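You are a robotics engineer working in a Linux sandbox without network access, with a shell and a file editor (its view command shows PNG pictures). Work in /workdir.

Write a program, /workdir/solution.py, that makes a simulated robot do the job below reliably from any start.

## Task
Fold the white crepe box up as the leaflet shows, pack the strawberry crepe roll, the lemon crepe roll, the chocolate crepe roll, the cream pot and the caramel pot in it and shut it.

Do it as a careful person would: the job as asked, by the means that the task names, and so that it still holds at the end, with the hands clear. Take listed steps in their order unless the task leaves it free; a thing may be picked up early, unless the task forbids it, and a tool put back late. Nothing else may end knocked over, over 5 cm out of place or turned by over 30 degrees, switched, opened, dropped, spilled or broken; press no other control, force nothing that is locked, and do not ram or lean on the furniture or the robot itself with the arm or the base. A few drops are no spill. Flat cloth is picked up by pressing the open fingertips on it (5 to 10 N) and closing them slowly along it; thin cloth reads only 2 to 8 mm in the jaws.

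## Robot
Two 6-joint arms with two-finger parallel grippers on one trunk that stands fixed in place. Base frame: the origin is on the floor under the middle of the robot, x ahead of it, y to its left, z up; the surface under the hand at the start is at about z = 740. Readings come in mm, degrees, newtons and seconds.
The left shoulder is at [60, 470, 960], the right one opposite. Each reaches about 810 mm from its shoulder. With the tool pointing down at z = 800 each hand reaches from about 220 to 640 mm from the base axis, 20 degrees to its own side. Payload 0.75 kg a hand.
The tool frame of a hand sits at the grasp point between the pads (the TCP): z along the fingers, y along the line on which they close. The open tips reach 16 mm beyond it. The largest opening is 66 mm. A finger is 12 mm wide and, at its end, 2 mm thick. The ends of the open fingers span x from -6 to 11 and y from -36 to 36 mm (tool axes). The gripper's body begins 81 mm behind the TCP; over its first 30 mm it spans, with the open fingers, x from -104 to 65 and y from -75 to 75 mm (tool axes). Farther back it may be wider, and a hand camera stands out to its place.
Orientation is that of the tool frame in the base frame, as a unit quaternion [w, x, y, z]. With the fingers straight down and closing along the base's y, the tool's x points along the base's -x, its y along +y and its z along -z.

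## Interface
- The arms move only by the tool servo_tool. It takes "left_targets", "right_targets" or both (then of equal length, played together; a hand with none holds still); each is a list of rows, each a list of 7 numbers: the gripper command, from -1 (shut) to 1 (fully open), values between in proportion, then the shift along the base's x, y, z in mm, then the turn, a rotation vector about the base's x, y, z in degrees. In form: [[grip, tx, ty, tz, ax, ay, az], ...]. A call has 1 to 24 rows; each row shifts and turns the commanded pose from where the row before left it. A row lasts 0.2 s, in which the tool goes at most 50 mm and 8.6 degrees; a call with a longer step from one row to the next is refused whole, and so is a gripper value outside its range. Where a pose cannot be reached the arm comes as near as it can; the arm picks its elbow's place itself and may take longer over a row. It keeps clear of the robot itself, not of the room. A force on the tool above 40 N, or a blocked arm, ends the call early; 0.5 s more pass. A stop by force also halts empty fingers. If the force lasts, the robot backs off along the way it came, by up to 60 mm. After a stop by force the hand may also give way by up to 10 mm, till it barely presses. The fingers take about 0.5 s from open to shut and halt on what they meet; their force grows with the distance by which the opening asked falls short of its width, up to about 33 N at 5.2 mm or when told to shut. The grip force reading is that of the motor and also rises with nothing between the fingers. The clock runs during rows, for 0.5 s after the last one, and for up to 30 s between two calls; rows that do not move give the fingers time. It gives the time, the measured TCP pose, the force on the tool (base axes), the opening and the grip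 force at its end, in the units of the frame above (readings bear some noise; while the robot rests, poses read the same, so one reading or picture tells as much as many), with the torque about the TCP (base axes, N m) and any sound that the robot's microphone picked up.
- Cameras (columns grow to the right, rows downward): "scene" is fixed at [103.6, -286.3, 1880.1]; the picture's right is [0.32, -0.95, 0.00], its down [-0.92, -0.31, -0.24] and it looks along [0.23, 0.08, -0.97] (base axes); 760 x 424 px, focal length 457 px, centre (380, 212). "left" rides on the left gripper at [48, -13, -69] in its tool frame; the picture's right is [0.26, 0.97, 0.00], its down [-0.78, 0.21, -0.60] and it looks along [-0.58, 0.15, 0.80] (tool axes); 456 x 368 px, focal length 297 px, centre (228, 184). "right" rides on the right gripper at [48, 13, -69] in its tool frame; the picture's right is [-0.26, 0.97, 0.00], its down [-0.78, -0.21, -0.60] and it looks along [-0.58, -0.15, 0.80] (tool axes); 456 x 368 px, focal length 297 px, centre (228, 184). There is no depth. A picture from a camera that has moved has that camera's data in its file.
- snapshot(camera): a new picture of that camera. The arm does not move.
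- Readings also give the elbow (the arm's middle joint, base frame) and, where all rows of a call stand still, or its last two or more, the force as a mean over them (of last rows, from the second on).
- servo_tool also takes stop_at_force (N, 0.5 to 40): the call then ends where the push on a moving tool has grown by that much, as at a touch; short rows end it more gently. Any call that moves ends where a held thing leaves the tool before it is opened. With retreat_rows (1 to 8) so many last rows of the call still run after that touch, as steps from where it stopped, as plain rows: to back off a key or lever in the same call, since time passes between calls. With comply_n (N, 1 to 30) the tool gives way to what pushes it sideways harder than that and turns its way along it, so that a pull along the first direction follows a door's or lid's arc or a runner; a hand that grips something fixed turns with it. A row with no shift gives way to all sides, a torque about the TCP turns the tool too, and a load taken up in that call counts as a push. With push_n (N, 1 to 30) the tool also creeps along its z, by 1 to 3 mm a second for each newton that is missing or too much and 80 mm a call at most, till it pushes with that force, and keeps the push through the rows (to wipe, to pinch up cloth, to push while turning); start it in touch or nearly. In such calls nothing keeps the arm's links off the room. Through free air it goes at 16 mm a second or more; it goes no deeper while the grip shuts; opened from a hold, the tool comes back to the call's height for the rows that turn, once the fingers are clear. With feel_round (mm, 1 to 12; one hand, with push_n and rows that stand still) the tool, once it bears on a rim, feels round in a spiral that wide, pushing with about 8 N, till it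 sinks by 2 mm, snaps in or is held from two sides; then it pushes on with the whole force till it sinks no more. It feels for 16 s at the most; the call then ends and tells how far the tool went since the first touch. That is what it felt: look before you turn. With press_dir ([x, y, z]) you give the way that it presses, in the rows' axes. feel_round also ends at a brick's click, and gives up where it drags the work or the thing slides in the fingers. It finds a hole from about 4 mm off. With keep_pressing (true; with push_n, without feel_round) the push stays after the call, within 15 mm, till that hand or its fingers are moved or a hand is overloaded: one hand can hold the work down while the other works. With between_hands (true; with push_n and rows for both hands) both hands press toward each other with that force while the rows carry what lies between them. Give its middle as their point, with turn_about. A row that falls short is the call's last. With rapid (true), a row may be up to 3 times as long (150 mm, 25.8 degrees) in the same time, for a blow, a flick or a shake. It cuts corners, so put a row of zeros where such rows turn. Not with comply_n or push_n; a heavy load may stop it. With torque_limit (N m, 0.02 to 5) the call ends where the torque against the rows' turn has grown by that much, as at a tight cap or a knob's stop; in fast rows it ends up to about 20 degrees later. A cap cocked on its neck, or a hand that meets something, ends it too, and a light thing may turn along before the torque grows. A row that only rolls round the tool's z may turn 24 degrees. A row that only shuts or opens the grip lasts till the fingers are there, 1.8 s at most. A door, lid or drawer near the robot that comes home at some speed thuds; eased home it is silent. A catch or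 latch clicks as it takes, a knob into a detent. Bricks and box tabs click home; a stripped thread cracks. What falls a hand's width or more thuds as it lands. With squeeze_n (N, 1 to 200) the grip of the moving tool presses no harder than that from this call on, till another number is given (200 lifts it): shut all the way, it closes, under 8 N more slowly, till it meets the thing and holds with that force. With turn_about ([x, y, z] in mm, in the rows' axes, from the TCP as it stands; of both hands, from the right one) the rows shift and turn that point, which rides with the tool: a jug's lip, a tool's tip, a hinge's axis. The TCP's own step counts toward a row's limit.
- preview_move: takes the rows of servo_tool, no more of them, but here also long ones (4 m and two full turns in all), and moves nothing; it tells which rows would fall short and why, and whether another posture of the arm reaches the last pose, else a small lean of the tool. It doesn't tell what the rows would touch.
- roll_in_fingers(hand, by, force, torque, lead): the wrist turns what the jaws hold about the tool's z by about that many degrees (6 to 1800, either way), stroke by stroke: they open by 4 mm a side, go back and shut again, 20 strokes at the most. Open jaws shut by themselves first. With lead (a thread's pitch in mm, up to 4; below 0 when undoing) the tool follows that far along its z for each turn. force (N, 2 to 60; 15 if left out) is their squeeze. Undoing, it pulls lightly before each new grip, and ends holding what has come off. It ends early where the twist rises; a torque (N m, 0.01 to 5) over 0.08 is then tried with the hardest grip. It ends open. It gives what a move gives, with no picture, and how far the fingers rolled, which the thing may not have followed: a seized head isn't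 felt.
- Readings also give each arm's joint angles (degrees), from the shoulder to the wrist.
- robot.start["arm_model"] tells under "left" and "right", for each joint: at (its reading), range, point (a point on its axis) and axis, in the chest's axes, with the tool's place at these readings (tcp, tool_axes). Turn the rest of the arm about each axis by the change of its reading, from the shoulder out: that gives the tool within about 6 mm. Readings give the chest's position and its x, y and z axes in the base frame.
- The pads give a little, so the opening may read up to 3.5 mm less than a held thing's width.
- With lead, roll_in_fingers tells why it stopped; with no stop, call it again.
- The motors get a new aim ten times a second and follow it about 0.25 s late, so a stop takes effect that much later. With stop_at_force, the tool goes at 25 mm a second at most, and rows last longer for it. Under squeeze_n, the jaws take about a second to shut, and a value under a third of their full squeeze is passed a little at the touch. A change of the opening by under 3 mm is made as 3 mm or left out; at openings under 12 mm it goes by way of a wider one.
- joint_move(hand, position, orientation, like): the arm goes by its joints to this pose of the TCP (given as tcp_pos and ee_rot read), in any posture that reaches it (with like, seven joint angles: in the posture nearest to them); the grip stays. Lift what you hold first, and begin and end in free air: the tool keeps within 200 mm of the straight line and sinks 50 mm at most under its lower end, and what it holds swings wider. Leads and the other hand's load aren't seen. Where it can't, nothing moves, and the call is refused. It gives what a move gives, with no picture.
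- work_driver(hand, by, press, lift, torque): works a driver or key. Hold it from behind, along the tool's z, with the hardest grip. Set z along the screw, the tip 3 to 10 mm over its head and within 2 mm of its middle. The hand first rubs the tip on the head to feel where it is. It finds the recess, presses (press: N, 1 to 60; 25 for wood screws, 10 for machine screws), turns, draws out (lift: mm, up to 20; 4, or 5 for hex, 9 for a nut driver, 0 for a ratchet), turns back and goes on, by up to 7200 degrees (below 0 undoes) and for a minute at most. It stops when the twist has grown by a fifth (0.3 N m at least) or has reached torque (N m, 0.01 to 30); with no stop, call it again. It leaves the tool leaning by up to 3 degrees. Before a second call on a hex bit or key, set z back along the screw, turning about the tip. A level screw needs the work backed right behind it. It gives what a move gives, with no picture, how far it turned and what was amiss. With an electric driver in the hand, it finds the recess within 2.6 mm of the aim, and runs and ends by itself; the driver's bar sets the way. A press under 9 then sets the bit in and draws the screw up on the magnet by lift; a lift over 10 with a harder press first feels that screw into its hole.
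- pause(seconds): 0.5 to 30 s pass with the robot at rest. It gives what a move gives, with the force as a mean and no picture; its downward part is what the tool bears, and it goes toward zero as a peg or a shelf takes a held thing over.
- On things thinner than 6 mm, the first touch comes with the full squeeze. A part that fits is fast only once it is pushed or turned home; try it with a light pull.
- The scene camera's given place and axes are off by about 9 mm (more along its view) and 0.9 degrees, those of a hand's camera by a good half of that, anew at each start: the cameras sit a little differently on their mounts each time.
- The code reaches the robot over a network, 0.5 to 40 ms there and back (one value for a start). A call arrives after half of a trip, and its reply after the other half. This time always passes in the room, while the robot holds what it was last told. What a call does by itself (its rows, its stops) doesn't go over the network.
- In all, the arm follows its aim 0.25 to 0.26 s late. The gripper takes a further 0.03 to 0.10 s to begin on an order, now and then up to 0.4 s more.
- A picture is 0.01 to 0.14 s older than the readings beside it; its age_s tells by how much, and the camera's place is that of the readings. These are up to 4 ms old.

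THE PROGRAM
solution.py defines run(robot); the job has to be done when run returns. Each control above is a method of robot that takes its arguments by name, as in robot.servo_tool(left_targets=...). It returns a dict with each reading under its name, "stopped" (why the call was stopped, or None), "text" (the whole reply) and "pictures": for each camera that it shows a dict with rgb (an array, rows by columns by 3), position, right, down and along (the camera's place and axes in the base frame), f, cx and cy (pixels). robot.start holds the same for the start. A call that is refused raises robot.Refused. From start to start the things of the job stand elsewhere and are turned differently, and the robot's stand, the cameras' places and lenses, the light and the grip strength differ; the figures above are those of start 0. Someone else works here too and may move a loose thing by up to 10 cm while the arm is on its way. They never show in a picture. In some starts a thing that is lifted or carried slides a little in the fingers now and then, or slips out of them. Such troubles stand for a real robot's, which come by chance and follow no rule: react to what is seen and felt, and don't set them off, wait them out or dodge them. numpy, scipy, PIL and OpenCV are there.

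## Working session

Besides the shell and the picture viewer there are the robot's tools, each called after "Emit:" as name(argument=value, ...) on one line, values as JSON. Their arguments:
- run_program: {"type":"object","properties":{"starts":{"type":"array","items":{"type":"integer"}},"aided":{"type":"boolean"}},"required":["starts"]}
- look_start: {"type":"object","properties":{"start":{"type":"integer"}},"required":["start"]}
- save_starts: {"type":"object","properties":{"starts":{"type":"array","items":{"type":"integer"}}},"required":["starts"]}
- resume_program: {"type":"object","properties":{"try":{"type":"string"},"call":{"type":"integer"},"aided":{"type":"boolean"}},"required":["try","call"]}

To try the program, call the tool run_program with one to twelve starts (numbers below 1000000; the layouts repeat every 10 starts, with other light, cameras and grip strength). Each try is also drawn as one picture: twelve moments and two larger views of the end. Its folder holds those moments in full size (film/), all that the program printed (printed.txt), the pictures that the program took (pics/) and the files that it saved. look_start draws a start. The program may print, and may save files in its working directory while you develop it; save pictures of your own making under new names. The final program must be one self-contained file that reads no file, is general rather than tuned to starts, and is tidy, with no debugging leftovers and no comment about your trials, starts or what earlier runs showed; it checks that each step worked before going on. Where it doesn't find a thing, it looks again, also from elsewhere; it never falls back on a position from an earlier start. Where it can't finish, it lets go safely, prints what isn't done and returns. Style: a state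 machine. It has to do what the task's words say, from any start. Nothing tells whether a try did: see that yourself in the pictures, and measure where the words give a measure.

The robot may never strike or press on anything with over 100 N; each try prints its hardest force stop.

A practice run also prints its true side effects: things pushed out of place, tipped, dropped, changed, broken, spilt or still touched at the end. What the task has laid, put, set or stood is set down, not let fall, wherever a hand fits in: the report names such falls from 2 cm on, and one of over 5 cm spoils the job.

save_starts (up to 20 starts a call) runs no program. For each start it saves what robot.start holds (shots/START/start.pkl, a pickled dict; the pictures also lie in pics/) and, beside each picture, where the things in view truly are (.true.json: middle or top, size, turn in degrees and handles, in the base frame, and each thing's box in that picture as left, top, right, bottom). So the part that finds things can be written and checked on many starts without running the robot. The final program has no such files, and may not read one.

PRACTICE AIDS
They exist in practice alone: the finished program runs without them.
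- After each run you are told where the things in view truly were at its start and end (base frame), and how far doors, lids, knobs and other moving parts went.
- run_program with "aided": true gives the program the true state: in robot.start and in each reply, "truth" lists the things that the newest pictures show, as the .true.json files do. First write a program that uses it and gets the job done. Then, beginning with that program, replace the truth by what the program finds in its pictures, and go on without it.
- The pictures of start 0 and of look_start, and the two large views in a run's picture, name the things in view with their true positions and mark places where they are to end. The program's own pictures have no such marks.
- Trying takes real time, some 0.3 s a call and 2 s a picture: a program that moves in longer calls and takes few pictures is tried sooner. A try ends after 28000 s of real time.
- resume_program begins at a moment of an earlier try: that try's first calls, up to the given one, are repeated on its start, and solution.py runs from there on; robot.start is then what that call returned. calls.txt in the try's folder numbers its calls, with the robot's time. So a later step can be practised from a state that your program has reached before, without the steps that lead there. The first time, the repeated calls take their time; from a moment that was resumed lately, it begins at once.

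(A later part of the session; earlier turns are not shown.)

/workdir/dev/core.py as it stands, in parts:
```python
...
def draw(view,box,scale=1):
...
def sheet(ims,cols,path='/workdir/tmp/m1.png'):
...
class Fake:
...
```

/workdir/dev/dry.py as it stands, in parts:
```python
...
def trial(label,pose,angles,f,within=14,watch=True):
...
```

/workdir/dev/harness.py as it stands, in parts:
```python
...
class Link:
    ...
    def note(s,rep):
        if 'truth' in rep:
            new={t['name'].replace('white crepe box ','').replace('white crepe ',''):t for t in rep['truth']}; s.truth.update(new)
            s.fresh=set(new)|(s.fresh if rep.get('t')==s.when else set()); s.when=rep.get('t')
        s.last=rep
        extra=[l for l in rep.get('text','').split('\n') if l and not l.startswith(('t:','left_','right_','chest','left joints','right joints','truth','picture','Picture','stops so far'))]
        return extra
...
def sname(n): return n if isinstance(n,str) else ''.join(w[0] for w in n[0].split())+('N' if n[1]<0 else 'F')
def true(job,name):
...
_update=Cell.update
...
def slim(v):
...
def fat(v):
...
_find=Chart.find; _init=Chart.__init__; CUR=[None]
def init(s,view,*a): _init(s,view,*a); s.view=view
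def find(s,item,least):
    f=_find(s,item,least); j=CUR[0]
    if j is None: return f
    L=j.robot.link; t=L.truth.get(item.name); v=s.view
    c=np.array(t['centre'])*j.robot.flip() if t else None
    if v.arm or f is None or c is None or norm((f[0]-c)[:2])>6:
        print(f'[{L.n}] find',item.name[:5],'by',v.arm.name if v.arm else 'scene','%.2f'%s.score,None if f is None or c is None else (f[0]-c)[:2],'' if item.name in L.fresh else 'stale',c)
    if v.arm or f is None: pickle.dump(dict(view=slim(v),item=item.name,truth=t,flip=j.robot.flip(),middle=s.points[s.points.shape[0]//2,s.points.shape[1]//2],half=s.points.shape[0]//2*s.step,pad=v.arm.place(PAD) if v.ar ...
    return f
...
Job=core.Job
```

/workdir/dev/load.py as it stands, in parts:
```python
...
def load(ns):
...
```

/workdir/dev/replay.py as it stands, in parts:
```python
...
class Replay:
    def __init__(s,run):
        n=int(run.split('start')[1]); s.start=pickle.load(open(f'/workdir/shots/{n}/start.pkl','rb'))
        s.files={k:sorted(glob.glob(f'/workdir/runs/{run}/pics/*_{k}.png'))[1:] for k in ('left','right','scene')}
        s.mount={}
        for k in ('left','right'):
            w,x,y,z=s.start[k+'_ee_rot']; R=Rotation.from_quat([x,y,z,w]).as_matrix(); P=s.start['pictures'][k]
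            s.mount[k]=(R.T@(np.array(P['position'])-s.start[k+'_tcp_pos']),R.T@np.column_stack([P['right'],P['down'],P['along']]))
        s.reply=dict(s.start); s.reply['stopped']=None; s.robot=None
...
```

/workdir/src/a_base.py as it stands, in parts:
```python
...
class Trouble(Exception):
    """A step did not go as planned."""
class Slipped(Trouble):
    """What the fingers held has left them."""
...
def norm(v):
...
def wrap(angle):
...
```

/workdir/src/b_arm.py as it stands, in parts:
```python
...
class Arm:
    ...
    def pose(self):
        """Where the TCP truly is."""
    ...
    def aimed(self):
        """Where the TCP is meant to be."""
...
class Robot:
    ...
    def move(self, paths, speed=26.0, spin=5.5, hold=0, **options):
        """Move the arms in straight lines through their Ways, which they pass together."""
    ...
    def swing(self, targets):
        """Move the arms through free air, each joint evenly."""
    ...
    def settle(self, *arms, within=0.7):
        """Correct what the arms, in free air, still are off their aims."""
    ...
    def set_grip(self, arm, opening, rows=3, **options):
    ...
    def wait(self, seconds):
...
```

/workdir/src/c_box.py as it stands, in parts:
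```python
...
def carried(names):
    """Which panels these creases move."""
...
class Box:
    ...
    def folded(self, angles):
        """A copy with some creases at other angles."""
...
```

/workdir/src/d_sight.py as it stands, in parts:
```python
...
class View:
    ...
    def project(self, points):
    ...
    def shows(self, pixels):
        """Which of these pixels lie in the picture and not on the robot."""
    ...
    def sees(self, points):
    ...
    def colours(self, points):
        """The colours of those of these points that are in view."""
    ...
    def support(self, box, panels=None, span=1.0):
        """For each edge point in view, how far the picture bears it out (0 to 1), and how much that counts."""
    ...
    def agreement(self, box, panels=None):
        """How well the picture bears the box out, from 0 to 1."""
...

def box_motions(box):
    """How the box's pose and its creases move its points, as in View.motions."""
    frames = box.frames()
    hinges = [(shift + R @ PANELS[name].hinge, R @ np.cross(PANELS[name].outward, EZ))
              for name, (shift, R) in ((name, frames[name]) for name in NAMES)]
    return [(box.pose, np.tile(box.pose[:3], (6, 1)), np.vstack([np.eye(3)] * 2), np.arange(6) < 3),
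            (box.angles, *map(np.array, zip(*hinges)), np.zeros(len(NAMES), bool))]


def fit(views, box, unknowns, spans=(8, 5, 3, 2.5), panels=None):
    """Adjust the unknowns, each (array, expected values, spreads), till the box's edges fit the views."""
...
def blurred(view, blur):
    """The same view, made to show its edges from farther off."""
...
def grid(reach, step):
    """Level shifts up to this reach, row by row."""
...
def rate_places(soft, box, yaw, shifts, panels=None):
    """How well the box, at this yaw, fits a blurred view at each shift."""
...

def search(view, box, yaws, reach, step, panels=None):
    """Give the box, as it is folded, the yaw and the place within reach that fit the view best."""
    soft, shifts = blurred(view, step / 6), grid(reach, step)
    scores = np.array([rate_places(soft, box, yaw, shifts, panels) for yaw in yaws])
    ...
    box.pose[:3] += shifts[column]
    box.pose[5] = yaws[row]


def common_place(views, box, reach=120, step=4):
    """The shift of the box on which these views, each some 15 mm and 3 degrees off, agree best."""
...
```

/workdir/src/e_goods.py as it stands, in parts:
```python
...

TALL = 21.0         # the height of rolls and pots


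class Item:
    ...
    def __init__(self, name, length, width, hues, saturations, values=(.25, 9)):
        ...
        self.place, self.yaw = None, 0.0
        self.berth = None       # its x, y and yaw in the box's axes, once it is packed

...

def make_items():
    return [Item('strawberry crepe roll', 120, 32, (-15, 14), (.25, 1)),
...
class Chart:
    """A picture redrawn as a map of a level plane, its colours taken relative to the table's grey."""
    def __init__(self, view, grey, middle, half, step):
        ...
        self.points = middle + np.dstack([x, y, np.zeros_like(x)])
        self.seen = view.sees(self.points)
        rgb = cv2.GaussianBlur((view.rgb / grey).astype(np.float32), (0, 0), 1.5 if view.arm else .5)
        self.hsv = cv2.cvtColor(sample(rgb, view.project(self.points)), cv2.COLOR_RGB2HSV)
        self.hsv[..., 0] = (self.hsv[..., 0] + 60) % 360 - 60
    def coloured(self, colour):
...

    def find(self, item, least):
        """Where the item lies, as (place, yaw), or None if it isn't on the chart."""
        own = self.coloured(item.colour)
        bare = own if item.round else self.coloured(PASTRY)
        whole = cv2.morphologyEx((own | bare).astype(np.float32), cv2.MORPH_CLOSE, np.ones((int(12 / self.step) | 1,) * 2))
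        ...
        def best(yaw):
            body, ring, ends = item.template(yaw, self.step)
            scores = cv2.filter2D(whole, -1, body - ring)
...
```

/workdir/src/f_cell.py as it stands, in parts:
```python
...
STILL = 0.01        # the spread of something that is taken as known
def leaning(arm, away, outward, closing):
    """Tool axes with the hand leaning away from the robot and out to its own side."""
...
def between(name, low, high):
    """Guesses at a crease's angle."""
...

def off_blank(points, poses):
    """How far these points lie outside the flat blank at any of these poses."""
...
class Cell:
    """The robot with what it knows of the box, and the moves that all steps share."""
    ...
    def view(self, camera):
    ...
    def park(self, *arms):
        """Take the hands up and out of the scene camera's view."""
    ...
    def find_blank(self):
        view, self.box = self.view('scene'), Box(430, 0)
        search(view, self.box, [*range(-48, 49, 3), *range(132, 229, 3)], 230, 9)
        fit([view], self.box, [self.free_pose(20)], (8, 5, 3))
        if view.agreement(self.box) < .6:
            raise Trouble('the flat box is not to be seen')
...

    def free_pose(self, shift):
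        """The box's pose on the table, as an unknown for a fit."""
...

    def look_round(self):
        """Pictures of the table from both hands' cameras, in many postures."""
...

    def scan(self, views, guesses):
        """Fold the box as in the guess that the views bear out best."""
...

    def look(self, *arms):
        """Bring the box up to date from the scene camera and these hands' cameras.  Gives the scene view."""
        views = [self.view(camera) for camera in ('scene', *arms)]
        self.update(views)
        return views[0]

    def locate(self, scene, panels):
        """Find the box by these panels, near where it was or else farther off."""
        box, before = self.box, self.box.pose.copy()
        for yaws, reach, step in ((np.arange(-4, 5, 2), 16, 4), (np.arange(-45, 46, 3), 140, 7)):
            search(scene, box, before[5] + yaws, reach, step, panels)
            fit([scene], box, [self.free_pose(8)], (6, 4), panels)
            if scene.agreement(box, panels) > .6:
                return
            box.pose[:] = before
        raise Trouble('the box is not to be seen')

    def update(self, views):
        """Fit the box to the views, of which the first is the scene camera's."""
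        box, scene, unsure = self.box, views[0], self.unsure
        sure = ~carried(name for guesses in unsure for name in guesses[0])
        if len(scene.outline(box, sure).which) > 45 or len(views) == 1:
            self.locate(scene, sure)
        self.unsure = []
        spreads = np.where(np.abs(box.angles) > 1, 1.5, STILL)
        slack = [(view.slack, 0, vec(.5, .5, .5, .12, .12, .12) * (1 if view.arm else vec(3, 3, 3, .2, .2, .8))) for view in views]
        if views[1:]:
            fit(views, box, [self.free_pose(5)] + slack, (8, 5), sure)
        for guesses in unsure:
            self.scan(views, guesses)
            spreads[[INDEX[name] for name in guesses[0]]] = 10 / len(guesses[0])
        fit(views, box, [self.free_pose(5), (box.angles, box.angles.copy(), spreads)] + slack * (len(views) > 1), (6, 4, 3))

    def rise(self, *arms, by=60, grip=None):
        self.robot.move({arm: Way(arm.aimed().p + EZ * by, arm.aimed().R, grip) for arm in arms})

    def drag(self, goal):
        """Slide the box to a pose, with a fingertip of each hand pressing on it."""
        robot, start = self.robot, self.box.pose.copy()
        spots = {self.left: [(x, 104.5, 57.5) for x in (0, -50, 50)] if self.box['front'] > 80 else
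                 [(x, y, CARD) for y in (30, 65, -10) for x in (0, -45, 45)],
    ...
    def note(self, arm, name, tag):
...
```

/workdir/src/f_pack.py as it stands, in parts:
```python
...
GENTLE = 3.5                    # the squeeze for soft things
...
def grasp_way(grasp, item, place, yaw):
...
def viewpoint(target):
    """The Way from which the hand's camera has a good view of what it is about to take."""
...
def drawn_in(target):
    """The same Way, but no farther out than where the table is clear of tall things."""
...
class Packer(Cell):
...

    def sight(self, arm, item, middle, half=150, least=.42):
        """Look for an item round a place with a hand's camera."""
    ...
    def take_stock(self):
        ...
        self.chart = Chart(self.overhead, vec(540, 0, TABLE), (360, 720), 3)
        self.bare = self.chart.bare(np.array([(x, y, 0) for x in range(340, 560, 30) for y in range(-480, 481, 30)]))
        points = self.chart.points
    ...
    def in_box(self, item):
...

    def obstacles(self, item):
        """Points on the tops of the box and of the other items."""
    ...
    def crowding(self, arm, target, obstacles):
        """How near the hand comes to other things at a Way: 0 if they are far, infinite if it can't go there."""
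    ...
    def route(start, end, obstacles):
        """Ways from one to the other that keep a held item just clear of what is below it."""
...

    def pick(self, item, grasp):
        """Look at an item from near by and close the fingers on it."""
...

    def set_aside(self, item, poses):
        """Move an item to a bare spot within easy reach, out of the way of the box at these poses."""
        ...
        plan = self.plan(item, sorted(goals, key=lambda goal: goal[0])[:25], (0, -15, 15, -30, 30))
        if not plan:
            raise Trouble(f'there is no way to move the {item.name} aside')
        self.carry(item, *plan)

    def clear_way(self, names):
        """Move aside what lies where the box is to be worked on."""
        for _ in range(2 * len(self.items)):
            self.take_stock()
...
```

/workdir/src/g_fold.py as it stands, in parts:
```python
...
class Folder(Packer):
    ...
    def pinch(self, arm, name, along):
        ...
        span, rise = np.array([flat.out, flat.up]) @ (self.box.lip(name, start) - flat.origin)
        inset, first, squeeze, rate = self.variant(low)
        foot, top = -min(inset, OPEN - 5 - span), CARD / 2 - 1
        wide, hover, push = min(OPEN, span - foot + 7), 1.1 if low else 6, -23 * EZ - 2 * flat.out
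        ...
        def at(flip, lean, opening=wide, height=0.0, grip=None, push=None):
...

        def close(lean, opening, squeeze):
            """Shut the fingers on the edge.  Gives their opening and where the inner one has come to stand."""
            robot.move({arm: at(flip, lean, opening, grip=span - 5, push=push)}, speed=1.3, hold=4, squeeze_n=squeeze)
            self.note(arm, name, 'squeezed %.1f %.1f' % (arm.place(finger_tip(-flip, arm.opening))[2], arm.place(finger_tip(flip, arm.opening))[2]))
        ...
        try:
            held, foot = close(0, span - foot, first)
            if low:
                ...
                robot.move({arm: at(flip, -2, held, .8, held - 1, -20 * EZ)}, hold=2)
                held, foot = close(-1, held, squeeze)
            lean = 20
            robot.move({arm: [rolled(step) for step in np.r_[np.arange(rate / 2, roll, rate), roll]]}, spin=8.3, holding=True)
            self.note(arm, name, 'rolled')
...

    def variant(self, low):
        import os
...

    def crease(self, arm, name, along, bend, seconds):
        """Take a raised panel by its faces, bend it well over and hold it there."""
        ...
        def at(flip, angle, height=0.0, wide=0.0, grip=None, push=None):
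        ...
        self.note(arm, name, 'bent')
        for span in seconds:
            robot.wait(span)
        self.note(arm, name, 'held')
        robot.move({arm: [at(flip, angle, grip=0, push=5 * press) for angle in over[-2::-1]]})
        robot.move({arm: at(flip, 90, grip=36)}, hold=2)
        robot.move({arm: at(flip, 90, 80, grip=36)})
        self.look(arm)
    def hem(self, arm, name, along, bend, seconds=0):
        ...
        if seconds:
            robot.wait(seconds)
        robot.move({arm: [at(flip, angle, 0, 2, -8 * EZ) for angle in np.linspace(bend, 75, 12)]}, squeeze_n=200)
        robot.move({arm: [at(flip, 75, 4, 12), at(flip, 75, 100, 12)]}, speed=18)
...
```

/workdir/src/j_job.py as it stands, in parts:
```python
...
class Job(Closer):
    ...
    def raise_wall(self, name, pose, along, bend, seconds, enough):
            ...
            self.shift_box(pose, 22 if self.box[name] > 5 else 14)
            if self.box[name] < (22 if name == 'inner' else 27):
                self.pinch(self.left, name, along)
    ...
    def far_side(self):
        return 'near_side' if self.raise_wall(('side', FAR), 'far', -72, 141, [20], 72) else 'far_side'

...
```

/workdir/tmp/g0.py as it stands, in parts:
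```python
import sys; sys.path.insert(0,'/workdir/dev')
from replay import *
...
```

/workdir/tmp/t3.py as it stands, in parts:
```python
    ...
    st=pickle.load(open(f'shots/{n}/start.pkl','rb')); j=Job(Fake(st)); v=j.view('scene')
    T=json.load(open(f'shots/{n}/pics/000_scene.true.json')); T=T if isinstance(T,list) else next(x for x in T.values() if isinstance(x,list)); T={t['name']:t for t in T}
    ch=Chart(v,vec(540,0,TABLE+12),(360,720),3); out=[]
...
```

```bash
cd /workdir; python3 - <<'E'
p='src/e_goods.py'; s=open(p).read()
a=s.index('        self.berth = None'); b=s.index('def make_items')
s=s[:a]+'''        self.seen = None        # its place and yaw as a hand's camera last showed them
        self.berth = None       # its x, y and yaw in the box's axes, once it is packed
        self.absent = []        # places where a hand's camera has shown that it is not

    def spine(self, place, yaw):
        """Points along its middle; it reaches half its width from them."""
        reach = (self.length - self.width) / 2
        return place + np.linspace(-reach, reach, 5)[:, None] * vec(cos(yaw), sin(yaw), 0)

    def template(self, yaw, step, smear):
        """Weights that answer, on a chart, to its body, to the ring round it and to its ends."""
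        ticks = np.arange(-(count := int((self.length / 2 + 16 + norm(smear)) / step)), count + 1) * step
        points = np.dstack(np.meshgrid(ticks, ticks, indexing='ij'))
        along, across = (np.array([(points + smear * t) @ axis for t in np.linspace(-1, 1, 5)])
                         for axis in (vec(cos(yaw), sin(yaw)), vec(-sin(yaw), cos(yaw))))
        beyond = np.maximum(np.abs(along) - (self.length - self.width) / 2, 0)
        outside = np.hypot(beyond, across).min(0) - self.width / 2 - 2
        body = np.clip(-outside / 8, 0, 1)
        ring = np.clip(1 - np.abs(outside - 7) / 7, 0, 1)
        ends = body * (np.abs(along[2]) > self.length / 2 - 22)
        return [(weights / weights.sum()).astype(np.float32) for weights in (body, ring, ends)]


'''+s[b:]
s=s.replace('''        self.seen = view.sees(self.points)
''','''        self.seen = view.sees(self.points)
        self.smear = (middle - view.eye)[:2] / (view.eye - middle)[2] * TALL * SM      # seen aslant, a thing covers more ground
''')
s=s.replace("item.template(yaw, self.step)","item.template(yaw, self.step, self.smear)")
s=s.replace('''    def find(self, item, least):
        """Where the item lies, as (place, yaw), or None if it isn't on the chart."""
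        own = self.coloured(item.colour)
''','''    def find(self, item, least, absent=()):
        """Where the item lies, as (place, yaw), or None if it isn't on the chart."""
        own = self.coloured(item.colour)
        for place in absent:
            own &= np.linalg.norm(self.points - place, axis=2) > 45
''')
s=s.replace("TALL = 21.0","SM = .3\nTALL = 21.0")
open(p,'w').write(s)
p='dev/harness.py'; s=open(p).read()
s=s.replace("def find(s,item,least):\n    f=_find(s,item,least)","def find(s,item,least,*a):\n    f=_find(s,item,least,*a)")
s=s.replace("def init(s,view,*a): _init(s,view,*a); s.view=view","def init(s,view,*a): _init(s,view,*a); s.view=view; s.grey=a[0]").replace("dict(view=slim(v),item=","dict(view=slim(v),grey=s.grey,item=")
s=s.replace("if v.arm or f is None or c is None or norm((f[0]-c)[:2])>6:","if v.arm or f is None or c is None or norm((f[0]-c)[:2])>15:")
open(p,'w').write(s)
E
cat > tmp/t2.py <<'E'
import sys; sys.path.insert(0,'/workdir/dev')
from harness import *
import json,os
GL=Chart.coloured.__globals__
data=[]
for n in range(40):
    st=pickle.load(open(f'shots/{n}/start.pkl','rb')); j=Job(Fake(st)); v=j.view('scene')
    T=json.load(open(f'shots/{n}/pics/000_scene.true.json')); T=T if isinstance(T,list) else next(x for x in T.values() if isinstance(x,list)); T={t['name']:t for t in T}
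    b=T['white crepe box']; c=b.get('centre') or b.get('middle')
    spots = vec(430, 0, TABLE) + grid(480, 10) * vec(.27, 1, 0); spots=spots[off_blank(spots,[vec(*c,0,0,b['yaw']+180)])>30]
    data.append((n,j,v,T,np.median(v.colours(spots),0)))
for sm in map(float,sys.argv[1:]):
  GL['SM']=sm; good={}; print('SM',sm); bad=[]
  for n,j,v,T,g in data:
    ch=Chart(v,g,vec(490,0,TABLE+12),(300,720),3)
    for it in j.items:
        f=ch.find(it,.3); t=T.get(it.name); sc=float(ch.score)
        c=np.array(t.get('centre') or t.get('middle')) if t else None
        vis=v.shows(v.project(it.spine(c,t['yaw']))).mean() if t else 0
        ok=f is not None and c is not None and norm((f[0]-c)[:2])<90
        if ok and vis>.9: good.setdefault(it.name,[]).append((round(sc,2),n))
        elif f is None and vis>.9: print('MISS',n,it.name,round(sc,2))
        if ok: f=ch.find(it,.3,[f[0]]); sc=float(ch.score)
        if f is not None: bad.append((round(sc,2),n,it.name[:4],f[0][:2].astype(int).tolist()))
  for k,g in good.items(): print(k,len(g),sorted(g)[:5],np.median([a for a,b in g]))
  print('false',len(bad),sorted(bad)[::-1][:14])
E
python3 tmp/t2.py 0.3 0.5
```

```text
SM 0.3
lemon crepe roll 29 [(0.66, 37), (0.79, 23), (0.83, 13), (0.84, 0), (0.91, 15)] 0.98
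chocolate crepe roll 22 [(0.86, 10), (0.9, 34), (0.9, 37), (0.91, 15), (0.91, 16)] 0.98
cream pot 22 [(0.6, 11), (0.61, 17), (0.77, 1), (0.85, 15), (0.87, 6)] 0.955
caramel pot 26 [(0.66, 26), (0.72, 16), (0.73, 37), (0.75, 20), (0.75, 27)] 0.905
strawberry crepe roll 15 [(0.53, 7), (0.75, 2), (0.86, 31), (0.9, 16), (0.91, 27)] 0.95
false 4 [(0.61, 32, 'crea', [268, 633]), (0.48, 26, 'choc', [694, 636]), (0.37, 29, 'choc', [598, 648]), (0.35, 6, 'choc', [268, 642])]
SM 0.5
lemon crepe roll 29 [(0.64, 37), (0.77, 23), (0.81, 13), (0.83, 0), (0.88, 19)] 0.97
chocolate crepe roll 22 [(0.74, 16), (0.77, 15), (0.77, 37), (0.85, 10), (0.9, 29)] 0.97
cream pot 22 [(0.57, 11), (0.58, 17), (0.77, 16), (0.81, 1), (0.81, 15)] 0.935
caramel pot 26 [(0.58, 16), (0.6, 37), (0.61, 27), (0.62, 26), (0.7, 20)] 0.865
strawberry crepe roll 15 [(0.5, 7), (0.72, 2), (0.85, 30), (0.85, 31), (0.86, 16)] 0.9
false 4 [(0.61, 32, 'crea', [268, 633]), (0.44, 26, 'choc', [694, 636]), (0.37, 6, 'choc', [268, 642]), (0.31, 29, 'choc', [760, -612])]
```

```bash
cd /workdir; python3 - <<'E'
p='src/e_goods.py'; s=open(p).read()
s=s.replace("SM = .3\n","").replace("TALL * SM      #","TALL * .3      #")
open(p,'w').write(s)
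p='src/f_pack.py'; s=open(p).read()
a=s.index('    def sight('); b=s.index('        self.bare = self.chart.bare')
s=s[:a]+'''    def draw(self, view, middle, half, step):
        return Chart(view, self.greys[view.arm], middle, half, step)

    def sight(self, arm, item, middle, half=150, least=.42):
        """Look for an item round a place with a hand's camera."""
        return self.draw(self.view(arm), middle, (half, half), 2).find(item, least)

    def recall(self, item):
        """Where an item was last seen from near by: the box's walls or the robot may hide it from the scene camera."""
        if item.berth:
            return self.box.at(*item.berth[:2], CARD + 12), self.box.pose[5] + item.berth[2]
        return item.seen

    def seek(self, item):
        """Look for an item with the hands' cameras, from over the box and from all along the table."""
        spots = [self.box.pose[:2], (350, -480), (350, 480), (560, -430), (560, 430), (420, -250), (420, 250), (560, 0)]
        if item.place is not None:
            spots.sort(key=lambda spot: norm(spot - item.place[:2]))
        for x, y in spots:
            arm = self.left if y > 0 else self.right
            self.robot.swing({arm: Way(vec(x - 110, y + 40 * arm.side, TABLE + 220), leaning(arm, 0, 10, EY), OPEN)})
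            item.seen = self.sight(arm, item, vec(min(x, 530), y, TABLE + 12), 260, .55)
            self.park(arm)
            if item.seen:
                return item.seen
        raise Trouble(f'the {item.name} is not to be seen')

    def take_stock(self):
        """Find the box, the items, the bare table and what else stands on it."""
        self.park()
        self.overhead = self.look()
        chart = self.draw(self.overhead, vec(490, 0, TABLE + 12), (300, 720), 3)
        for item in self.items:
            known = self.recall(item)
            found = chart.find(item, .7 if known else .5, item.absent)
            if found and not (known and norm(found[0] - known[0]) < 20):
                item.seen, item.berth, known = None, None, found
            item.place, item.yaw = known or self.seek(item)
            self.book(item)
        self.chart = self.draw(self.overhead, vec(540, 0, TABLE), (360, 720), 3)
'''+s[b:]
s=s.replace('''    def obstacles(self, item):''','''    def book(self, item):
        """Note where in the box an item lies, if it does."""
        local = (item.place - self.box.pose[:3]) @ self.box.axes
        item.berth = (*local[:2], item.yaw - self.box.pose[5]) if self.in_box(item) else None

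    def obstacles(self, item):''')
a=s.index('    def pick('); b=s.index('    def set_aside(')
s=s[:a]+'''    def approach(self, item, grasp):
        """Bring the open fingers round an item, looking at it twice on the way.  Gives whether it lay as planned."""
        robot, arm = self.robot, grasp.arm
        above = viewpoint(grasp_way(grasp, item, item.place, item.yaw))
        robot.swing({arm: drawn_in(above)})
        robot.move({arm: above})
        item.berth, item.seen = None, self.sight(arm, item, item.place)
        if not item.seen:
            item.absent.append(item.place)
        elif norm(item.seen[0] - item.place) < 25 and abs(sin(item.seen[1] - item.yaw)) < .25:
            item.place, item.yaw = item.seen[0], item.yaw + wrap(2 * (item.seen[1] - item.yaw)) / 2
            target = grasp_way(grasp, item, item.place, item.yaw)
            if self.crowding(arm, target, self.obstacles(item)) < np.inf:
                robot.move({arm: target._replace(p=target.p - 32 * target.R[:, 2])})
                robot.settle(arm, within=1.2)
                item.seen, found = None, self.sight(arm, item, item.place, 90)
                if found and norm(found[0] - item.place) < 25 and abs(sin(found[1] - item.yaw)) < .3:
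                    robot.move({arm: target}, speed=7)
                    robot.settle(arm, within=1.5)
                    return True
        robot.move({arm: [above, drawn_in(above)]})
        return False

    def carry(self, item, grasp, heading, place, yaw):
        """Take an item to a place and set it down there, unless it turns out to lie elsewhere."""
        robot, arm = self.robot, grasp.arm
        if not self.approach(item, grasp):
            return
        robot.set_grip(arm, 0, 6, squeeze_n=GENTLE)
        self.note(arm, [], 'held %s' % item.name)
        obstacles, held = self.obstacles(item), arm.opening
        if abs(held - item.width) > 9:
            raise Trouble(f'the fingers have missed the {item.name}')
        end = grasp_way(grasp._replace(heading=heading), item, place + 1.5 * EZ, yaw)._replace(grip=None)
        path = self.route(arm.aimed(), end, obstacles)
        robot.move({arm: path[0]}, speed=10, holding=True)
        robot.move({arm: path[1:]}, speed=20, holding=True)
        if arm.opening < held - 6:
            raise Slipped(f'the {item.name} has left the fingers')
        robot.move({arm: end._replace(p=end.p + 26 * EZ)}, speed=12, holding=True)
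        robot.settle(arm, within=1.2)
        robot.move({arm: end}, speed=6, holding=True)
        robot.set_grip(arm, held + 11, 3, squeeze_n=200)
        self.note(arm, [], 'set down')
        above = viewpoint(end)
        robot.move({arm: [end._replace(p=end.p + 70 * EZ), drawn_in(above._replace(p=above.p + 20 * EZ))]}, speed=18)
        item.absent, item.seen = [], self.sight(arm, item, place)
        item.place, item.yaw = item.seen or (place, yaw)
        if item.seen:
            self.book(item)

'''+s[b:]
s=s.replace('''        if not plan:
            raise Trouble(f'there is no way to move the {item.name} aside')''','''        if not plan:
            item.absent.append(item.place)
            raise Trouble(f'there is no way to move the {item.name}')''')
s=s.replace("for _ in range(2 * len(self.items)):","for _ in range(3 * len(self.items)):")
open(p,'w').write(s)
p='src/g_fold.py'; s=open(p).read()
a=s.index('    def variant('); b=s.index('    def crease(')
s=s[:a]+s[b:]
s=s.replace('''        inset, first, squeeze, rate = self.variant(low)
        foot, top = -min(inset, OPEN - 5 - span), CARD / 2 - 1''','''        foot, top = -min(5 if name == 'inner' else 10, OPEN - 5 - span), CARD / 2 - 1''')
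s=s.replace("def close(lean, opening, squeeze):","def close(lean, opening):").replace("hold=4, squeeze_n=squeeze)","hold=4, squeeze_n=11)").replace("close(0, span - foot, first)","close(0, span - foot)").replace("close(-1, held, squeeze)","close(-1, held)").replace("np.r_[np.arange(rate / 2, roll, rate), roll]","np.r_[np.arange(2.5, roll, 5), roll]")
open(p,'w').write(s)
p='src/j_job.py'; s=open(p).read()
s=s.replace("< (22 if name == 'inner' else 27)","< 27"); open(p,'w').write(s)
E
grep -n "inner" runs/105_start0/log.txt | sed -n 1,16p | cut -c1-210
```

```text
130:== inner_wall call 260 t 378 cpu 27
133:[270] landed 742.4 741.4 l at [390.9 309.2 741.9] err [ 1.9 -0.3  0.4] F [-6.5  4.4 27.9] ex [ -4.6   2.3 -12.8] op 65.6 inner=-0.0
134:[271] squeezed 742.5 741.3 l at [390.7 306.4 741.9] err [ 1.7 -0.3 -0.1] F [-4.8  4.5 26.7] ex [ -6.9   1.4 -11.8] op 59.6 inner=-0.0
135:[273] squeezed 742.5 740.4 l at [390.5 308.4 741.5] err [ 1.5  2.  -0. ] F [-6.1  6.7 27.5] ex [ -4.7  -0.9 -15.6] op 54.8 inner=0.0
136:[274] rolled l at [391.1 297.5 763.6] err [ 2.  -0.9  1.1] F [-3.2  4.9 22.8] ex [ -2.2  -0.1 -23.6] op 52.4 inner=45.4
138:[281 t404] look s0.97 l0.74 box [407.  113.1   0.3] [414.0, 109.0, 742.0] -180.0  inner=23/20 sN=84/85 sF=79/81 beF=-0/-1
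139:== inner_wall call 281 t 404 cpu 27
140:[284 t405] look s0.97 l0.77 box [407.5 113.7   0.3] [414.0, 109.0, 742.0] -180.0  inner=23/20 sN=84/85 sF=79/81 beF=-0/-1
141:[290] closed l at [388.5 282.4 772.9] err [-0.1  2.5 -1.2] F [-5.3  5.4  4.1] ex [ 3.8 -3.2 -9.8] op 5.6 inner=35.3
143:[292] bent l at [390.  252.4 762.7] err [ 1.3 -2.5  0.3] F [-5.7  7.4  2.9] ex [-5.7  4.2  0.8] op 0.0 inner=19.5
144:[293] held l at [390.4 252.1 762.8] err [ 1.7 -2.8  0.4] F [-6.1  6.8  3. ] ex [-5.2  3.9 -0.6] op 0.0 inner=19.5
145:[298 t426] look s0.77 l0.28 box [410.4 120.3   1.1] [417.0, 65.0, 742.0] -179.0  inner=113/20 sN=84/85 sF=80/81
146:ASSIST inner 113 19.5
148:[300 t430] look s0.69 box [409.8 126.4   1.2] [417.0, 65.0, 742.0] -179.0  inner=114/20 sN=84/85 sF=80/81
149:ASSIST inner 114 19.5
154:[303 t435] look s0.76 l0.47 box [409.8 127.3   1.2] [417.0, 65.0, 742.0] -179.0  inner=115/20 sN=84/85 sF=79/81
```

```bash
cd /workdir; cat > tmp/u1.py <<'E'
import sys,glob,os; sys.path.insert(0,'/workdir/dev')
from harness import *
import harness
def redo(f,keep=False):
    d=pickle.load(open(f,'rb')); c=Cell.__new__(Job); c.box=d['prior'].folded({}); u=d['args']['unsure']
    c.unsure=u if u and isinstance(u[0],list) else []
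    if u and not isinstance(u[0],list): return None
    views=[fat(v) for v in d['views']]; err=None
    try: harness._update(c,views)
    except Trouble as e: err=e
    return d,c,views,err
if __name__=='__main__':
    d=pickle.load(open('runs/105_start0/look_0298.pkl','rb')); print(d['args'],d.keys())
E
python3 tmp/u1.py; grep -n "look" runs/105_start15/log.txt | sed -n 14,34p | cut -c1-200
```

```text
{'unsure': {'inner': (np.float64(15.047555997781028), 105)}} dict_keys(['views', 'prior', 'args', 'truth', 'post', 'fresh'])
107:[217 t331] look s0.84 box [358.4 136.8  -0.3] [363.0, 132.0, 741.0] 179.0  sF=84/85
117:[232 t356] look s0.86 l0.94 box [358.5 135.7   0.1] [363.0, 132.0, 741.0] 179.0  sF=84/85
121:[244 t368] look s0.92 l0.97 r0.91 box [406.1 125.1  -0. ] [412.0, 120.0, 742.0] 179.0  sF=84/84
123:[247 t372] look s0.87 l0.92 box [406.7 125.3  -0.5] [412.0, 120.0, 742.0] 179.0  sF=84/84
129:[266 t394] look s0.88 l0.94 box [411.7 123.4  -1.1] [416.0, 119.0, 742.0] 178.0  sN=19/22 sF=84/84
136:[280 t411] look s0.93 l0.94 box [420.9 120.3  -2.5] [425.0, 116.0, 741.0] 177.0  sN=29/31 sF=84/84
138:[283 t412] look s0.93 l0.95 box [422.2 119.6  -2.4] [425.0, 116.0, 741.0] 177.0  sN=29/31 sF=84/84
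142:[296 t450] look s0.88 l0.48 box [434.6 116.4  -4.6] [427.0, 114.0, 741.0] 177.0  sN=62/84 feN=-0/-1 sF=84/84
145:[298 t453] look s0.78 box [421.5 118.5  -2. ] [427.0, 114.0, 741.0] 177.0  sN=62/84 feN=-0/-1 sF=83/84
156:[313 t479] look s0.94 l0.43 box [437.2 116.7  -4.1] [427.0, 114.0, 741.0] 177.0  sN=63/84 feN=-0/-1 sF=83/84
159:[323 t488] look s0.89 l0.43 r0.70 box [407.3 124.4  -0.2] [401.0, 119.0, 742.0] -179.0  sN=64/84 feN=-0/-1 sF=83/84
161:[326 t491] look s0.81 l0.69 box [393.9 124.3   1.9] [401.0, 119.0, 742.0] -179.0  sN=62/84 feN=-0/-1 sF=82/84
166:[339 t529] look s0.88 l0.76 box [390.  122.9   2. ] [395.0, 118.0, 742.0] -179.0  sN=75/84 feN=-0/-1 sF=82/84
169:[341 t532] look s0.85 box [390.7 123.    1.9] [395.0, 118.0, 742.0] -179.0  sN=76/84 feN=-0/-1 beN=-0/-1 sF=82/84
180:[356 t558] look s0.85 l0.90 box [394.  123.1   0.9] [395.0, 118.0, 742.0] -179.0  sN=72/84 feN=-0/-1 beN=-0/-1 sF=83/84
183:[366 t566] look s0.90 l0.96 r0.89 box [405.4 126.9   0.3] [407.0, 122.0, 742.0] -180.0  sN=71/84 feN=-0/-1 beN=-0/-1 sF=83/84
186:[369 t568] look s0.87 l0.78 box [401.1 129.1   0.7] [407.0, 122.0, 742.0] -180.0  sN=71/84 feN=-0/-1 beN=-0/-1 sF=83/84
192:[387 t590] look s0.87 l0.69 box [409.  120.3   0.9] [407.0, 115.0, 742.0] -179.0  inner=20/21 sN=71/84 beN=-0/-1 sF=83/84
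198:[399 t606] look s0.87 l0.76 box [407.5 108.8  -0.1] [409.0, 103.0, 741.0] -180.0  inner=32/34 sN=70/84 beN=-0/-1 sF=83/84
200:[402 t608] look s0.89 l0.80 box [404.6 108.6   0.1] [409.0, 103.0, 741.0] -180.0  inner=32/34 sN=69/84 beN=-0/-1 sF=84/84
204:[415 t627] look s0.87 l0.81 box [409.3 108.7  -1.8] [405.0, 105.0, 742.0] 179.0  rim=-0/1 inner=70/70 sN=68/84 beN=-0/-1 sF=84/84
```

```bash
cd /workdir; cat > tmp/u1.py <<'E'
import sys,glob,os; sys.path.insert(0,'/workdir/dev')
from harness import *
import harness
def redo(f):
    d=pickle.load(open(f,'rb')); c=Cell.__new__(Job); c.box=d['prior'].folded({}); u=d['args']['unsure']
    c.unsure=[between(k,*r) for k,r in u.items()] if isinstance(u,dict) else u
    views=[fat(v) for v in d['views']]; err=None
    try: harness._update(c,views)
    except Trouble as e: err=e
    return d,c,views,err
if __name__=='__main__':
    ims=[]
    for a in sys.argv[1:]:
        r,n=a.split('/'); d,c,views,err=redo(f'runs/{r}/look_{int(n):04d}.pkl'); t=d['truth']
        print(a,d['args'],c.box.pose[[0,1,5]],t.pose[[0,1,5]],[round(v.agreement(c.box),2) for v in views],{sname(n):(round(c.box[n]),round(t[n])) for n in NAMES if abs(c.box[n]-t[n])>5},err)
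        for v in views:
            im=draw(v,c.box,1 if v.arm else 2.4)
            if not v.arm: p=(v.project(c.box.at(0,-30))*2.4).astype(int); im=cv2.getRectSubPix(im,(456,368),tuple(map(float,p)))
            ims.append(im)
    sheet(ims,4)
E
python3 tmp/u1.py 105_start15/296 105_start0/298
```

```text
105_start15/296 {'unsure': {('side', -1): (np.float64(21.11544754212983), 105)}} [434.6 116.4  -4.6] [427. 114.  -3.] [np.float64(0.88), np.float64(0.48)] {'sN': (62, 84)} None
105_start0/298 {'unsure': {'inner': (np.float64(15.047555997781028), 105)}} [410.4 120.3   1.1] [417.  65.   1.] [np.float64(0.77), np.float64(0.28)] {'inner': (113, 20)} None
```

View /workdir/tmp/m1.png

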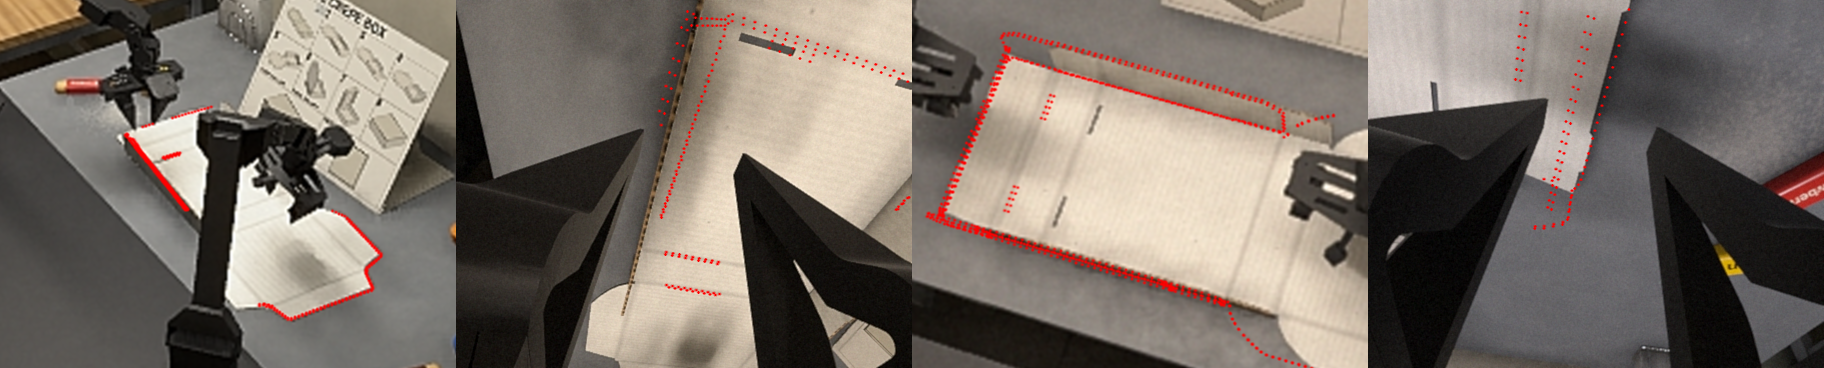

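```bash
cd /workdir; cp src/f_cell.py tmp/f_cell_old.py; cp src/d_sight.py tmp/d_sight_old.py; python3 - <<'E'
p='src/d_sight.py'; s=open(p).read()
a=s.index('def search('); b=s.index('def common_place(')
s=s[:a]+'''def search(views, box, yaws, reach, step, panels=None):
    """The poses within reach at which the box, as it is folded, fits the views better than near by.  The best is first."""
    shifts, total = grid(reach, step), 0
    for view in views:
        soft = blurred(view, step / (1.6 if view.arm else 6))
        total += np.array([rate_places(soft, box, yaw, shifts, panels) for yaw in yaws])
    cube = total.reshape(len(yaws), 2 * (reach // step) + 1, -1)
    rows, columns = np.nonzero((cube == ndimage.maximum_filter(cube, 3)).reshape(total.shape))
    order = np.argsort(-total[rows, columns])[:4]
    return [np.r_[box.pose[:3] + shifts[column], 0, 0, yaws[row]] for row, column in zip(rows[order], columns[order])]


'''+s[b:]
s=s.replace('''def box_motions(box):''','''def merit(views, box, panels=None, span=1.0):
    """By how much the edges that the views bear out outnumber those that they don't."""
    return sum((support - .5) @ weights for support, weights in (view.support(box, panels, span) for view in views))


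def box_motions(box):''')
open(p,'w').write(s)
p='src/f_cell.py'; s=open(p).read()
s=s.replace('''        search(view, self.box, [*range(-48, 49, 3), *range(132, 229, 3)], 230, 9)
        fit([view], self.box, [self.free_pose(20)], (8, 5, 3))
        if view.agreement(self.box) < .6:''','''        self.box.pose = search([view], self.box, [*range(-48, 49, 3), *range(132, 229, 3)], 230, 9)[0]
        fit([view], self.box, [free_pose(self.box, 20)], (8, 5, 3))
        if view.agreement(self.box) < .5:''')
a=s.index('    def free_pose('); b=s.index('    def look_round(')
s=s[:a]+s[b:]
a=s.index('    def scan('); b=s.index('    def rise(')
s=s[:a]+'''    def look(self, *arms):
        """Bring the box up to date from the scene camera and these hands' cameras.  Gives the scene view."""
        views = [self.view(camera) for camera in ('scene', *arms)]
        self.update(views)
        return views[0]

    def likely_poses(self, views, panels):
        """Where the box may be, going by these panels: first near where it was, then farther off."""
        box = self.box.folded({})
        near = lambda: search(views, box, box.pose[5] + np.arange(-4, 5, 2), 16, 4, panels)
        first, *others = near()
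        yield from (first, box.pose, *others[:2])
        for box.pose in search(views[:1], box, box.pose[5] + np.arange(-45, 46, 3), 140, 7, panels)[:3]:
            yield near()[0]

    def refine(self, views, pose, sure):
        """The box as it fits the views from this pose on, with its unsure creases as they bear out best."""
        box = self.box.folded({})
        box.pose[:], spreads = pose, np.where(np.abs(box.angles) > 1, 1.5, STILL)
        for view in views:
            view.slack[:] = 0
            view.update()
        slack = [(view.slack, 0, vec(.5, .5, .5, .12, .12, .12) * (1 if view.arm else vec(3, 3, 3, .2, .2, .8)))
                 for view in views if views[1:]]
        fit(views, box, [free_pose(box, 5)] + slack, (8, 5), sure)
        for guesses in self.unsure:
            box = box.folded(max(guesses, key=lambda angles: merit(views, box.folded(angles), carried(angles), 1.3)))
            spreads[[INDEX[name] for name in guesses[0]]] = 10 / len(guesses[0])
        fit(views, box, [free_pose(box, 5), (box.angles, box.angles.copy(), spreads)] + slack, (6, 4, 3))
        return box

    def update(self, views):
        """Fit the box to the views, of which the first is the scene camera's."""
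        sure, trials = ~carried(name for guesses in self.unsure for name in guesses[0]), []
        for pose in self.likely_poses(views, sure):
            box = self.refine(views, pose, sure)
            agreements = [view.agreement(box) for view in views]
            trials.append((merit(views, box) - norm(box.pose - self.box.pose) / 8, max(agreements), box))
            if agreements[0] > .8 and min(agreements) > .7:
                break
        _, agreement, box = max(trials, key=lambda trial: trial[0])
        if agreement < .6:
            raise Trouble('the box is not to be seen')
        self.box.pose[:], self.box.angles[:], self.unsure = box.pose, box.angles, []

'''+s[b:]
s=s.replace('''def off_blank(''','''def free_pose(box, shift):
    """The box's pose on the table, as an unknown for a fit."""
    return box.pose, box.pose.copy(), vec(shift, shift, STILL, STILL, STILL, shift / 3)


def off_blank(''')
open(p,'w').write(s)
E
cat > tmp/u2.py <<'E'
import sys; sys.path.insert(0,'/workdir/tmp')
from u1 import *
import re
out=[]; 
for R in sys.argv[1:]:
    log=open(f'runs/{R}/log.txt').read(); m=re.search(r'== front_wall call (\d+)',log); end=int(m[1])+12 if R.startswith('105') and m else 9999
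    rows=[]; t0=time.process_time()
    for f in sorted(glob.glob(f'runs/{R}/look_*.pkl')):
        n=int(f[-8:-4])
        if n>end: break
        d,c,views,err=redo(f); t=d['truth']; p=d['post']
        ae=lambda b:{sname(k):round(b[k]-t[k]) for k in NAMES if abs(b[k]-t[k])>6 and k!='rim'}
        rows.append((n,(c.box.pose-t.pose)[[0,1,5]],(p.pose-t.pose)[[0,1,5]],[round(float(v.agreement(c.box)),2) for v in views],ae(c.box),ae(p),err))
    bias=np.median([r[2] for r in rows],0); e=lambda x:round(norm((x-bias)*vec(1,1,2.5)),1)
    print(R,len(rows),'cpu %.0f'%(time.process_time()-t0),'mean err new %.1f old %.1f'%(np.mean([e(r[1]) for r in rows]),np.mean([e(r[2]) for r in rows])))
    k=0
    for n,a,b,ag,x,y,err in rows:
        if (e(a)>7 or e(b)>7 or err or x.keys()!=y.keys()) and k<9: k+=1; print('   ',n,'new',e(a),x,ag,'old',e(b),y,err or '')
E
(python3 tmp/u2.py 105_start{0,15,19,30,2} > tmp/o1.txt &  python3 tmp/u2.py 105_start{1,3,4,8,9} 107_start4 > tmp/o2.txt; wait); cat tmp/o1.txt tmp/o2.txt
```

```text
105_start0 39 cpu 27 mean err new 1.1 old 6.5
    298 new 0.8 {} [0.97, 0.75] old 50.1 {'inner': 94} 
    300 new 0.5 {'inner': 94} [0.8] old 56.2 {'inner': 95} 
    303 new 1.0 {'inner': 95} [0.89, 0.57] old 57.1 {'inner': 95} 
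    314 new 1.0 {'inner': 95} [0.91, 0.76, 0.92] old 51.0 {'inner': 95} 
105_start15 42 cpu 11 mean err new 1.8 old 2.8
    296 new 1.9 {'sN': -13} [0.9, 0.76] old 12.9 {'sN': -23} 
    313 new 4.7 {'sN': -22} [0.94, 0.88] old 14.8 {'sN': -22} 
    323 new 1.5 {'sN': -23} [0.8, 0.97, 0.88] old 11.2 {'sN': -20} 
    415 new 8.5 {'sN': -16} [0.87, 0.81] old 9.0 {'sN': -16} 
105_start19 44 cpu 7 mean err new 0.9 old 0.9
105_start30 33 cpu 12 mean err new 1.5 old 1.4
105_start2 33 cpu 6 mean err new 1.0 old 1.0
105_start1 32 cpu 6 mean err new 1.2 old 1.2
105_start3 41 cpu 13 mean err new 1.1 old 1.1
105_start4 38 cpu 6 mean err new 1.0 old 1.0
105_start8 33 cpu 6 mean err new 1.1 old 1.1
105_start9 40 cpu 11 mean err new 1.1 old 1.1
107_start4 39 cpu 7 mean err new 1.2 old 1.2
    505 new 1.4 {} [0.89, 0.96] old 1.4 {'feN': 6} 
```

```bash
cd /workdir; cat > tmp/u3.py <<'E'
import sys; sys.path.insert(0,'/workdir/tmp')
from u1 import *
d,c,views,err=redo('runs/105_start15/look_0296.pkl'); k=('side',NEAR)
for a in range(60,96,3):
    b=c.box.folded({k:a}); print(a,[round(float(merit([v],b,carried([k]),1.3)),1) for v in views],end='; ')
ims=[]
for b in (c.box,c.box.folded({k:84})):
  for v in views:
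    im=draw(v,b,1 if v.arm else 4)
    if not v.arm: p=(v.project(b.at(-90,30))*4).astype(int); im=cv2.getRectSubPix(im,(456,368),tuple(map(float,p)))
    ims.append(im)
sheet(ims,4)
E
python3 tmp/u3.py
```

```text
60 [14.4, -2.8]; 63 [54.7, -3.3]; 66 [82.8, -2.2]; 69 [61.8, -2.2]; 72 [58.6, -0.8]; 75 [54.9, 2.0]; 78 [23.0, 1.5]; 81 [13.7, -0.5]; 84 [13.8, 28.3]; 87 [13.2, 15.3]; 90 [-5.0, -4.5]; 93 [-11.8, -7.0]; 
```

View /workdir/tmp/m1.png

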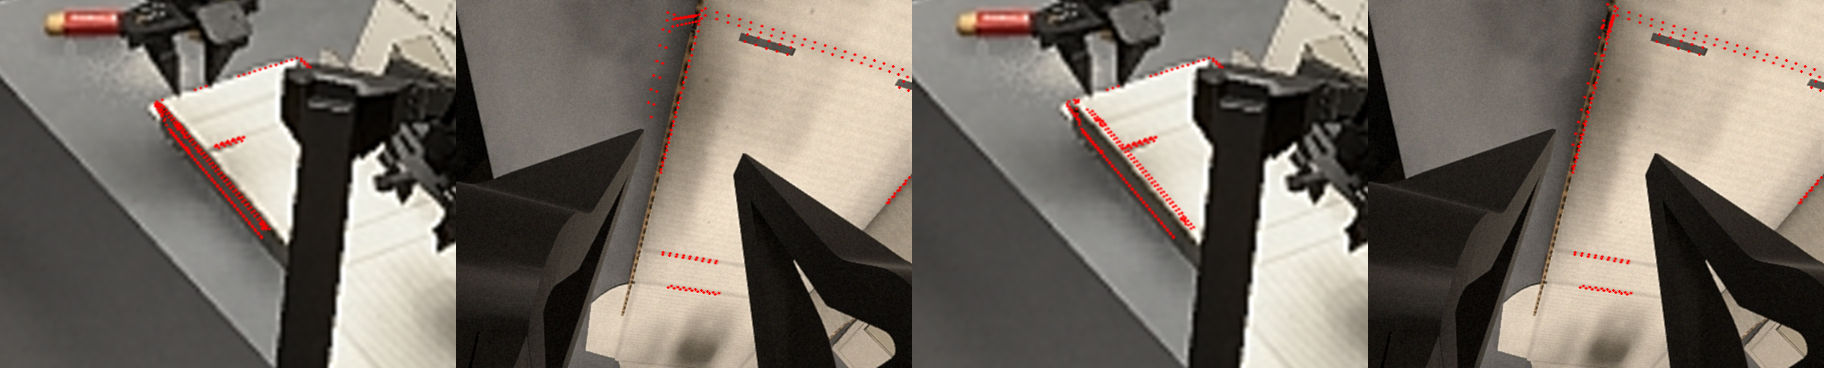

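```bash
cd /workdir; python3 - <<'E'
p='src/d_sight.py'; s=open(p).read()
s=s.replace('''    return sum((support - .5) @ weights for support, weights in (view.support(box, panels, span) for view in views))
''','''    supports = [(view.support(box, panels, span), 3 if view.arm else 1) for view in views]
    return sum((support - .5) @ weights * worth for (support, weights), worth in supports)
''')
open(p,'w').write(s)
p='src/g_fold.py'; s=open(p).read()
s=s.replace('''        self.note(arm, name, 'held')
        robot.move({arm: [at(flip, angle, grip=0, push=5''','''        self.note(arm, name, 'held')
        if arm.opening > .8:
            self.unsure = [between(name, 58 if name == 'inner' else 74, 92)]
        robot.move({arm: [at(flip, angle, grip=0, push=5''')
s=s.replace('''        for span in seconds:
            robot.wait(span)
''','''        robot.wait(seconds)
''')
open(p,'w').write(s)
p='src/j_job.py'; s=open(p).read()
s=s.replace("[20], 72","20, 72").replace("[2], 55","2, 55"); open(p,'w').write(s)
E
grep -h "\] held l.*\(sN\|sF\|inner\)=" runs/105_*/log.txt | awk '{print $(NF-1),$NF}' | tr '\n' ';'; echo
(python3 tmp/u2.py 105_start{0,15,19,30,2} > tmp/o1.txt &  python3 tmp/u2.py 105_start{1,3,4,8,9} 107_start4 > tmp/o2.txt; wait); cat tmp/o1.txt tmp/o2.txt
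```

```text
2.0 sF=137.5;1.6 sN=142.1;0.0 inner=19.5;2.2 sF=139.0;2.4 sN=140.9;2.0 inner=114.3;2.5 sF=141.8;1.8 sN=141.6;2.0 sN=141.2;1.8 inner=127.8;2.9 sF=136.0;2.1 sN=137.7;3.1 inner=115.4;2.2 sF=140.7;2.2 sN=141.0;2.2 inner=127.1;2.9 sF=137.3;1.9 sN=142.6;0.0 inner=19.9;0.0 inner=19.2;0.0 inner=18.8;1.9 inner=138.8;2.9 sF=134.8;2.6 sN=138.3;0.0 inner=20.9;1.9 inner=137.2;1.9 sF=142.6;2.9 sN=139.6;1.9 inner=129.3;1.8 sF=142.5;2.1 sN=139.8;1.8 inner=137.1;2.7 sF=137.8;3.1 sN=139.7;2.4 inner=130.3;2.3 sF=143.9;2.3 sN=140.3;2.7 inner=139.6;
105_start0 39 cpu 26 mean err new 1.1 old 6.5
    298 new 0.8 {} [0.97, 0.75] old 50.1 {'inner': 94} 
    300 new 0.5 {'inner': 94} [0.8] old 56.2 {'inner': 95} 
    303 new 1.0 {'inner': 95} [0.89, 0.57] old 57.1 {'inner': 95} 
    314 new 1.0 {'inner': 95} [0.91, 0.76, 0.92] old 51.0 {'inner': 95} 
105_start15 42 cpu 14 mean err new 1.7 old 2.8
    296 new 1.4 {} [0.77, 0.96] old 12.9 {'sN': -23} 
    313 new 4.7 {'sN': -22} [0.94, 0.88] old 14.8 {'sN': -22} 
    323 new 1.5 {'sN': -23} [0.8, 0.97, 0.88] old 11.2 {'sN': -20} 
    339 new 1.4 {} [0.78, 0.96] old 1.4 {'sN': -9} 
    415 new 8.5 {'sN': -16} [0.87, 0.81] old 9.0 {'sN': -16} 
105_start19 44 cpu 6 mean err new 0.9 old 0.9
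105_start30 33 cpu 12 mean err new 1.5 old 1.4
    277 new 5.1 {'sN': 7} [0.85, 0.9] old 2.4 {} 
105_start2 33 cpu 6 mean err new 1.0 old 1.0
105_start1 32 cpu 6 mean err new 1.2 old 1.2
105_start3 41 cpu 12 mean err new 1.1 old 1.1
105_start4 38 cpu 6 mean err new 1.0 old 1.0
105_start8 33 cpu 6 mean err new 1.1 old 1.1
105_start9 40 cpu 10 mean err new 1.1 old 1.1
107_start4 39 cpu 7 mean err new 1.2 old 1.2
    505 new 1.4 {} [0.89, 0.96] old 1.4 {'feN': 6} 
```

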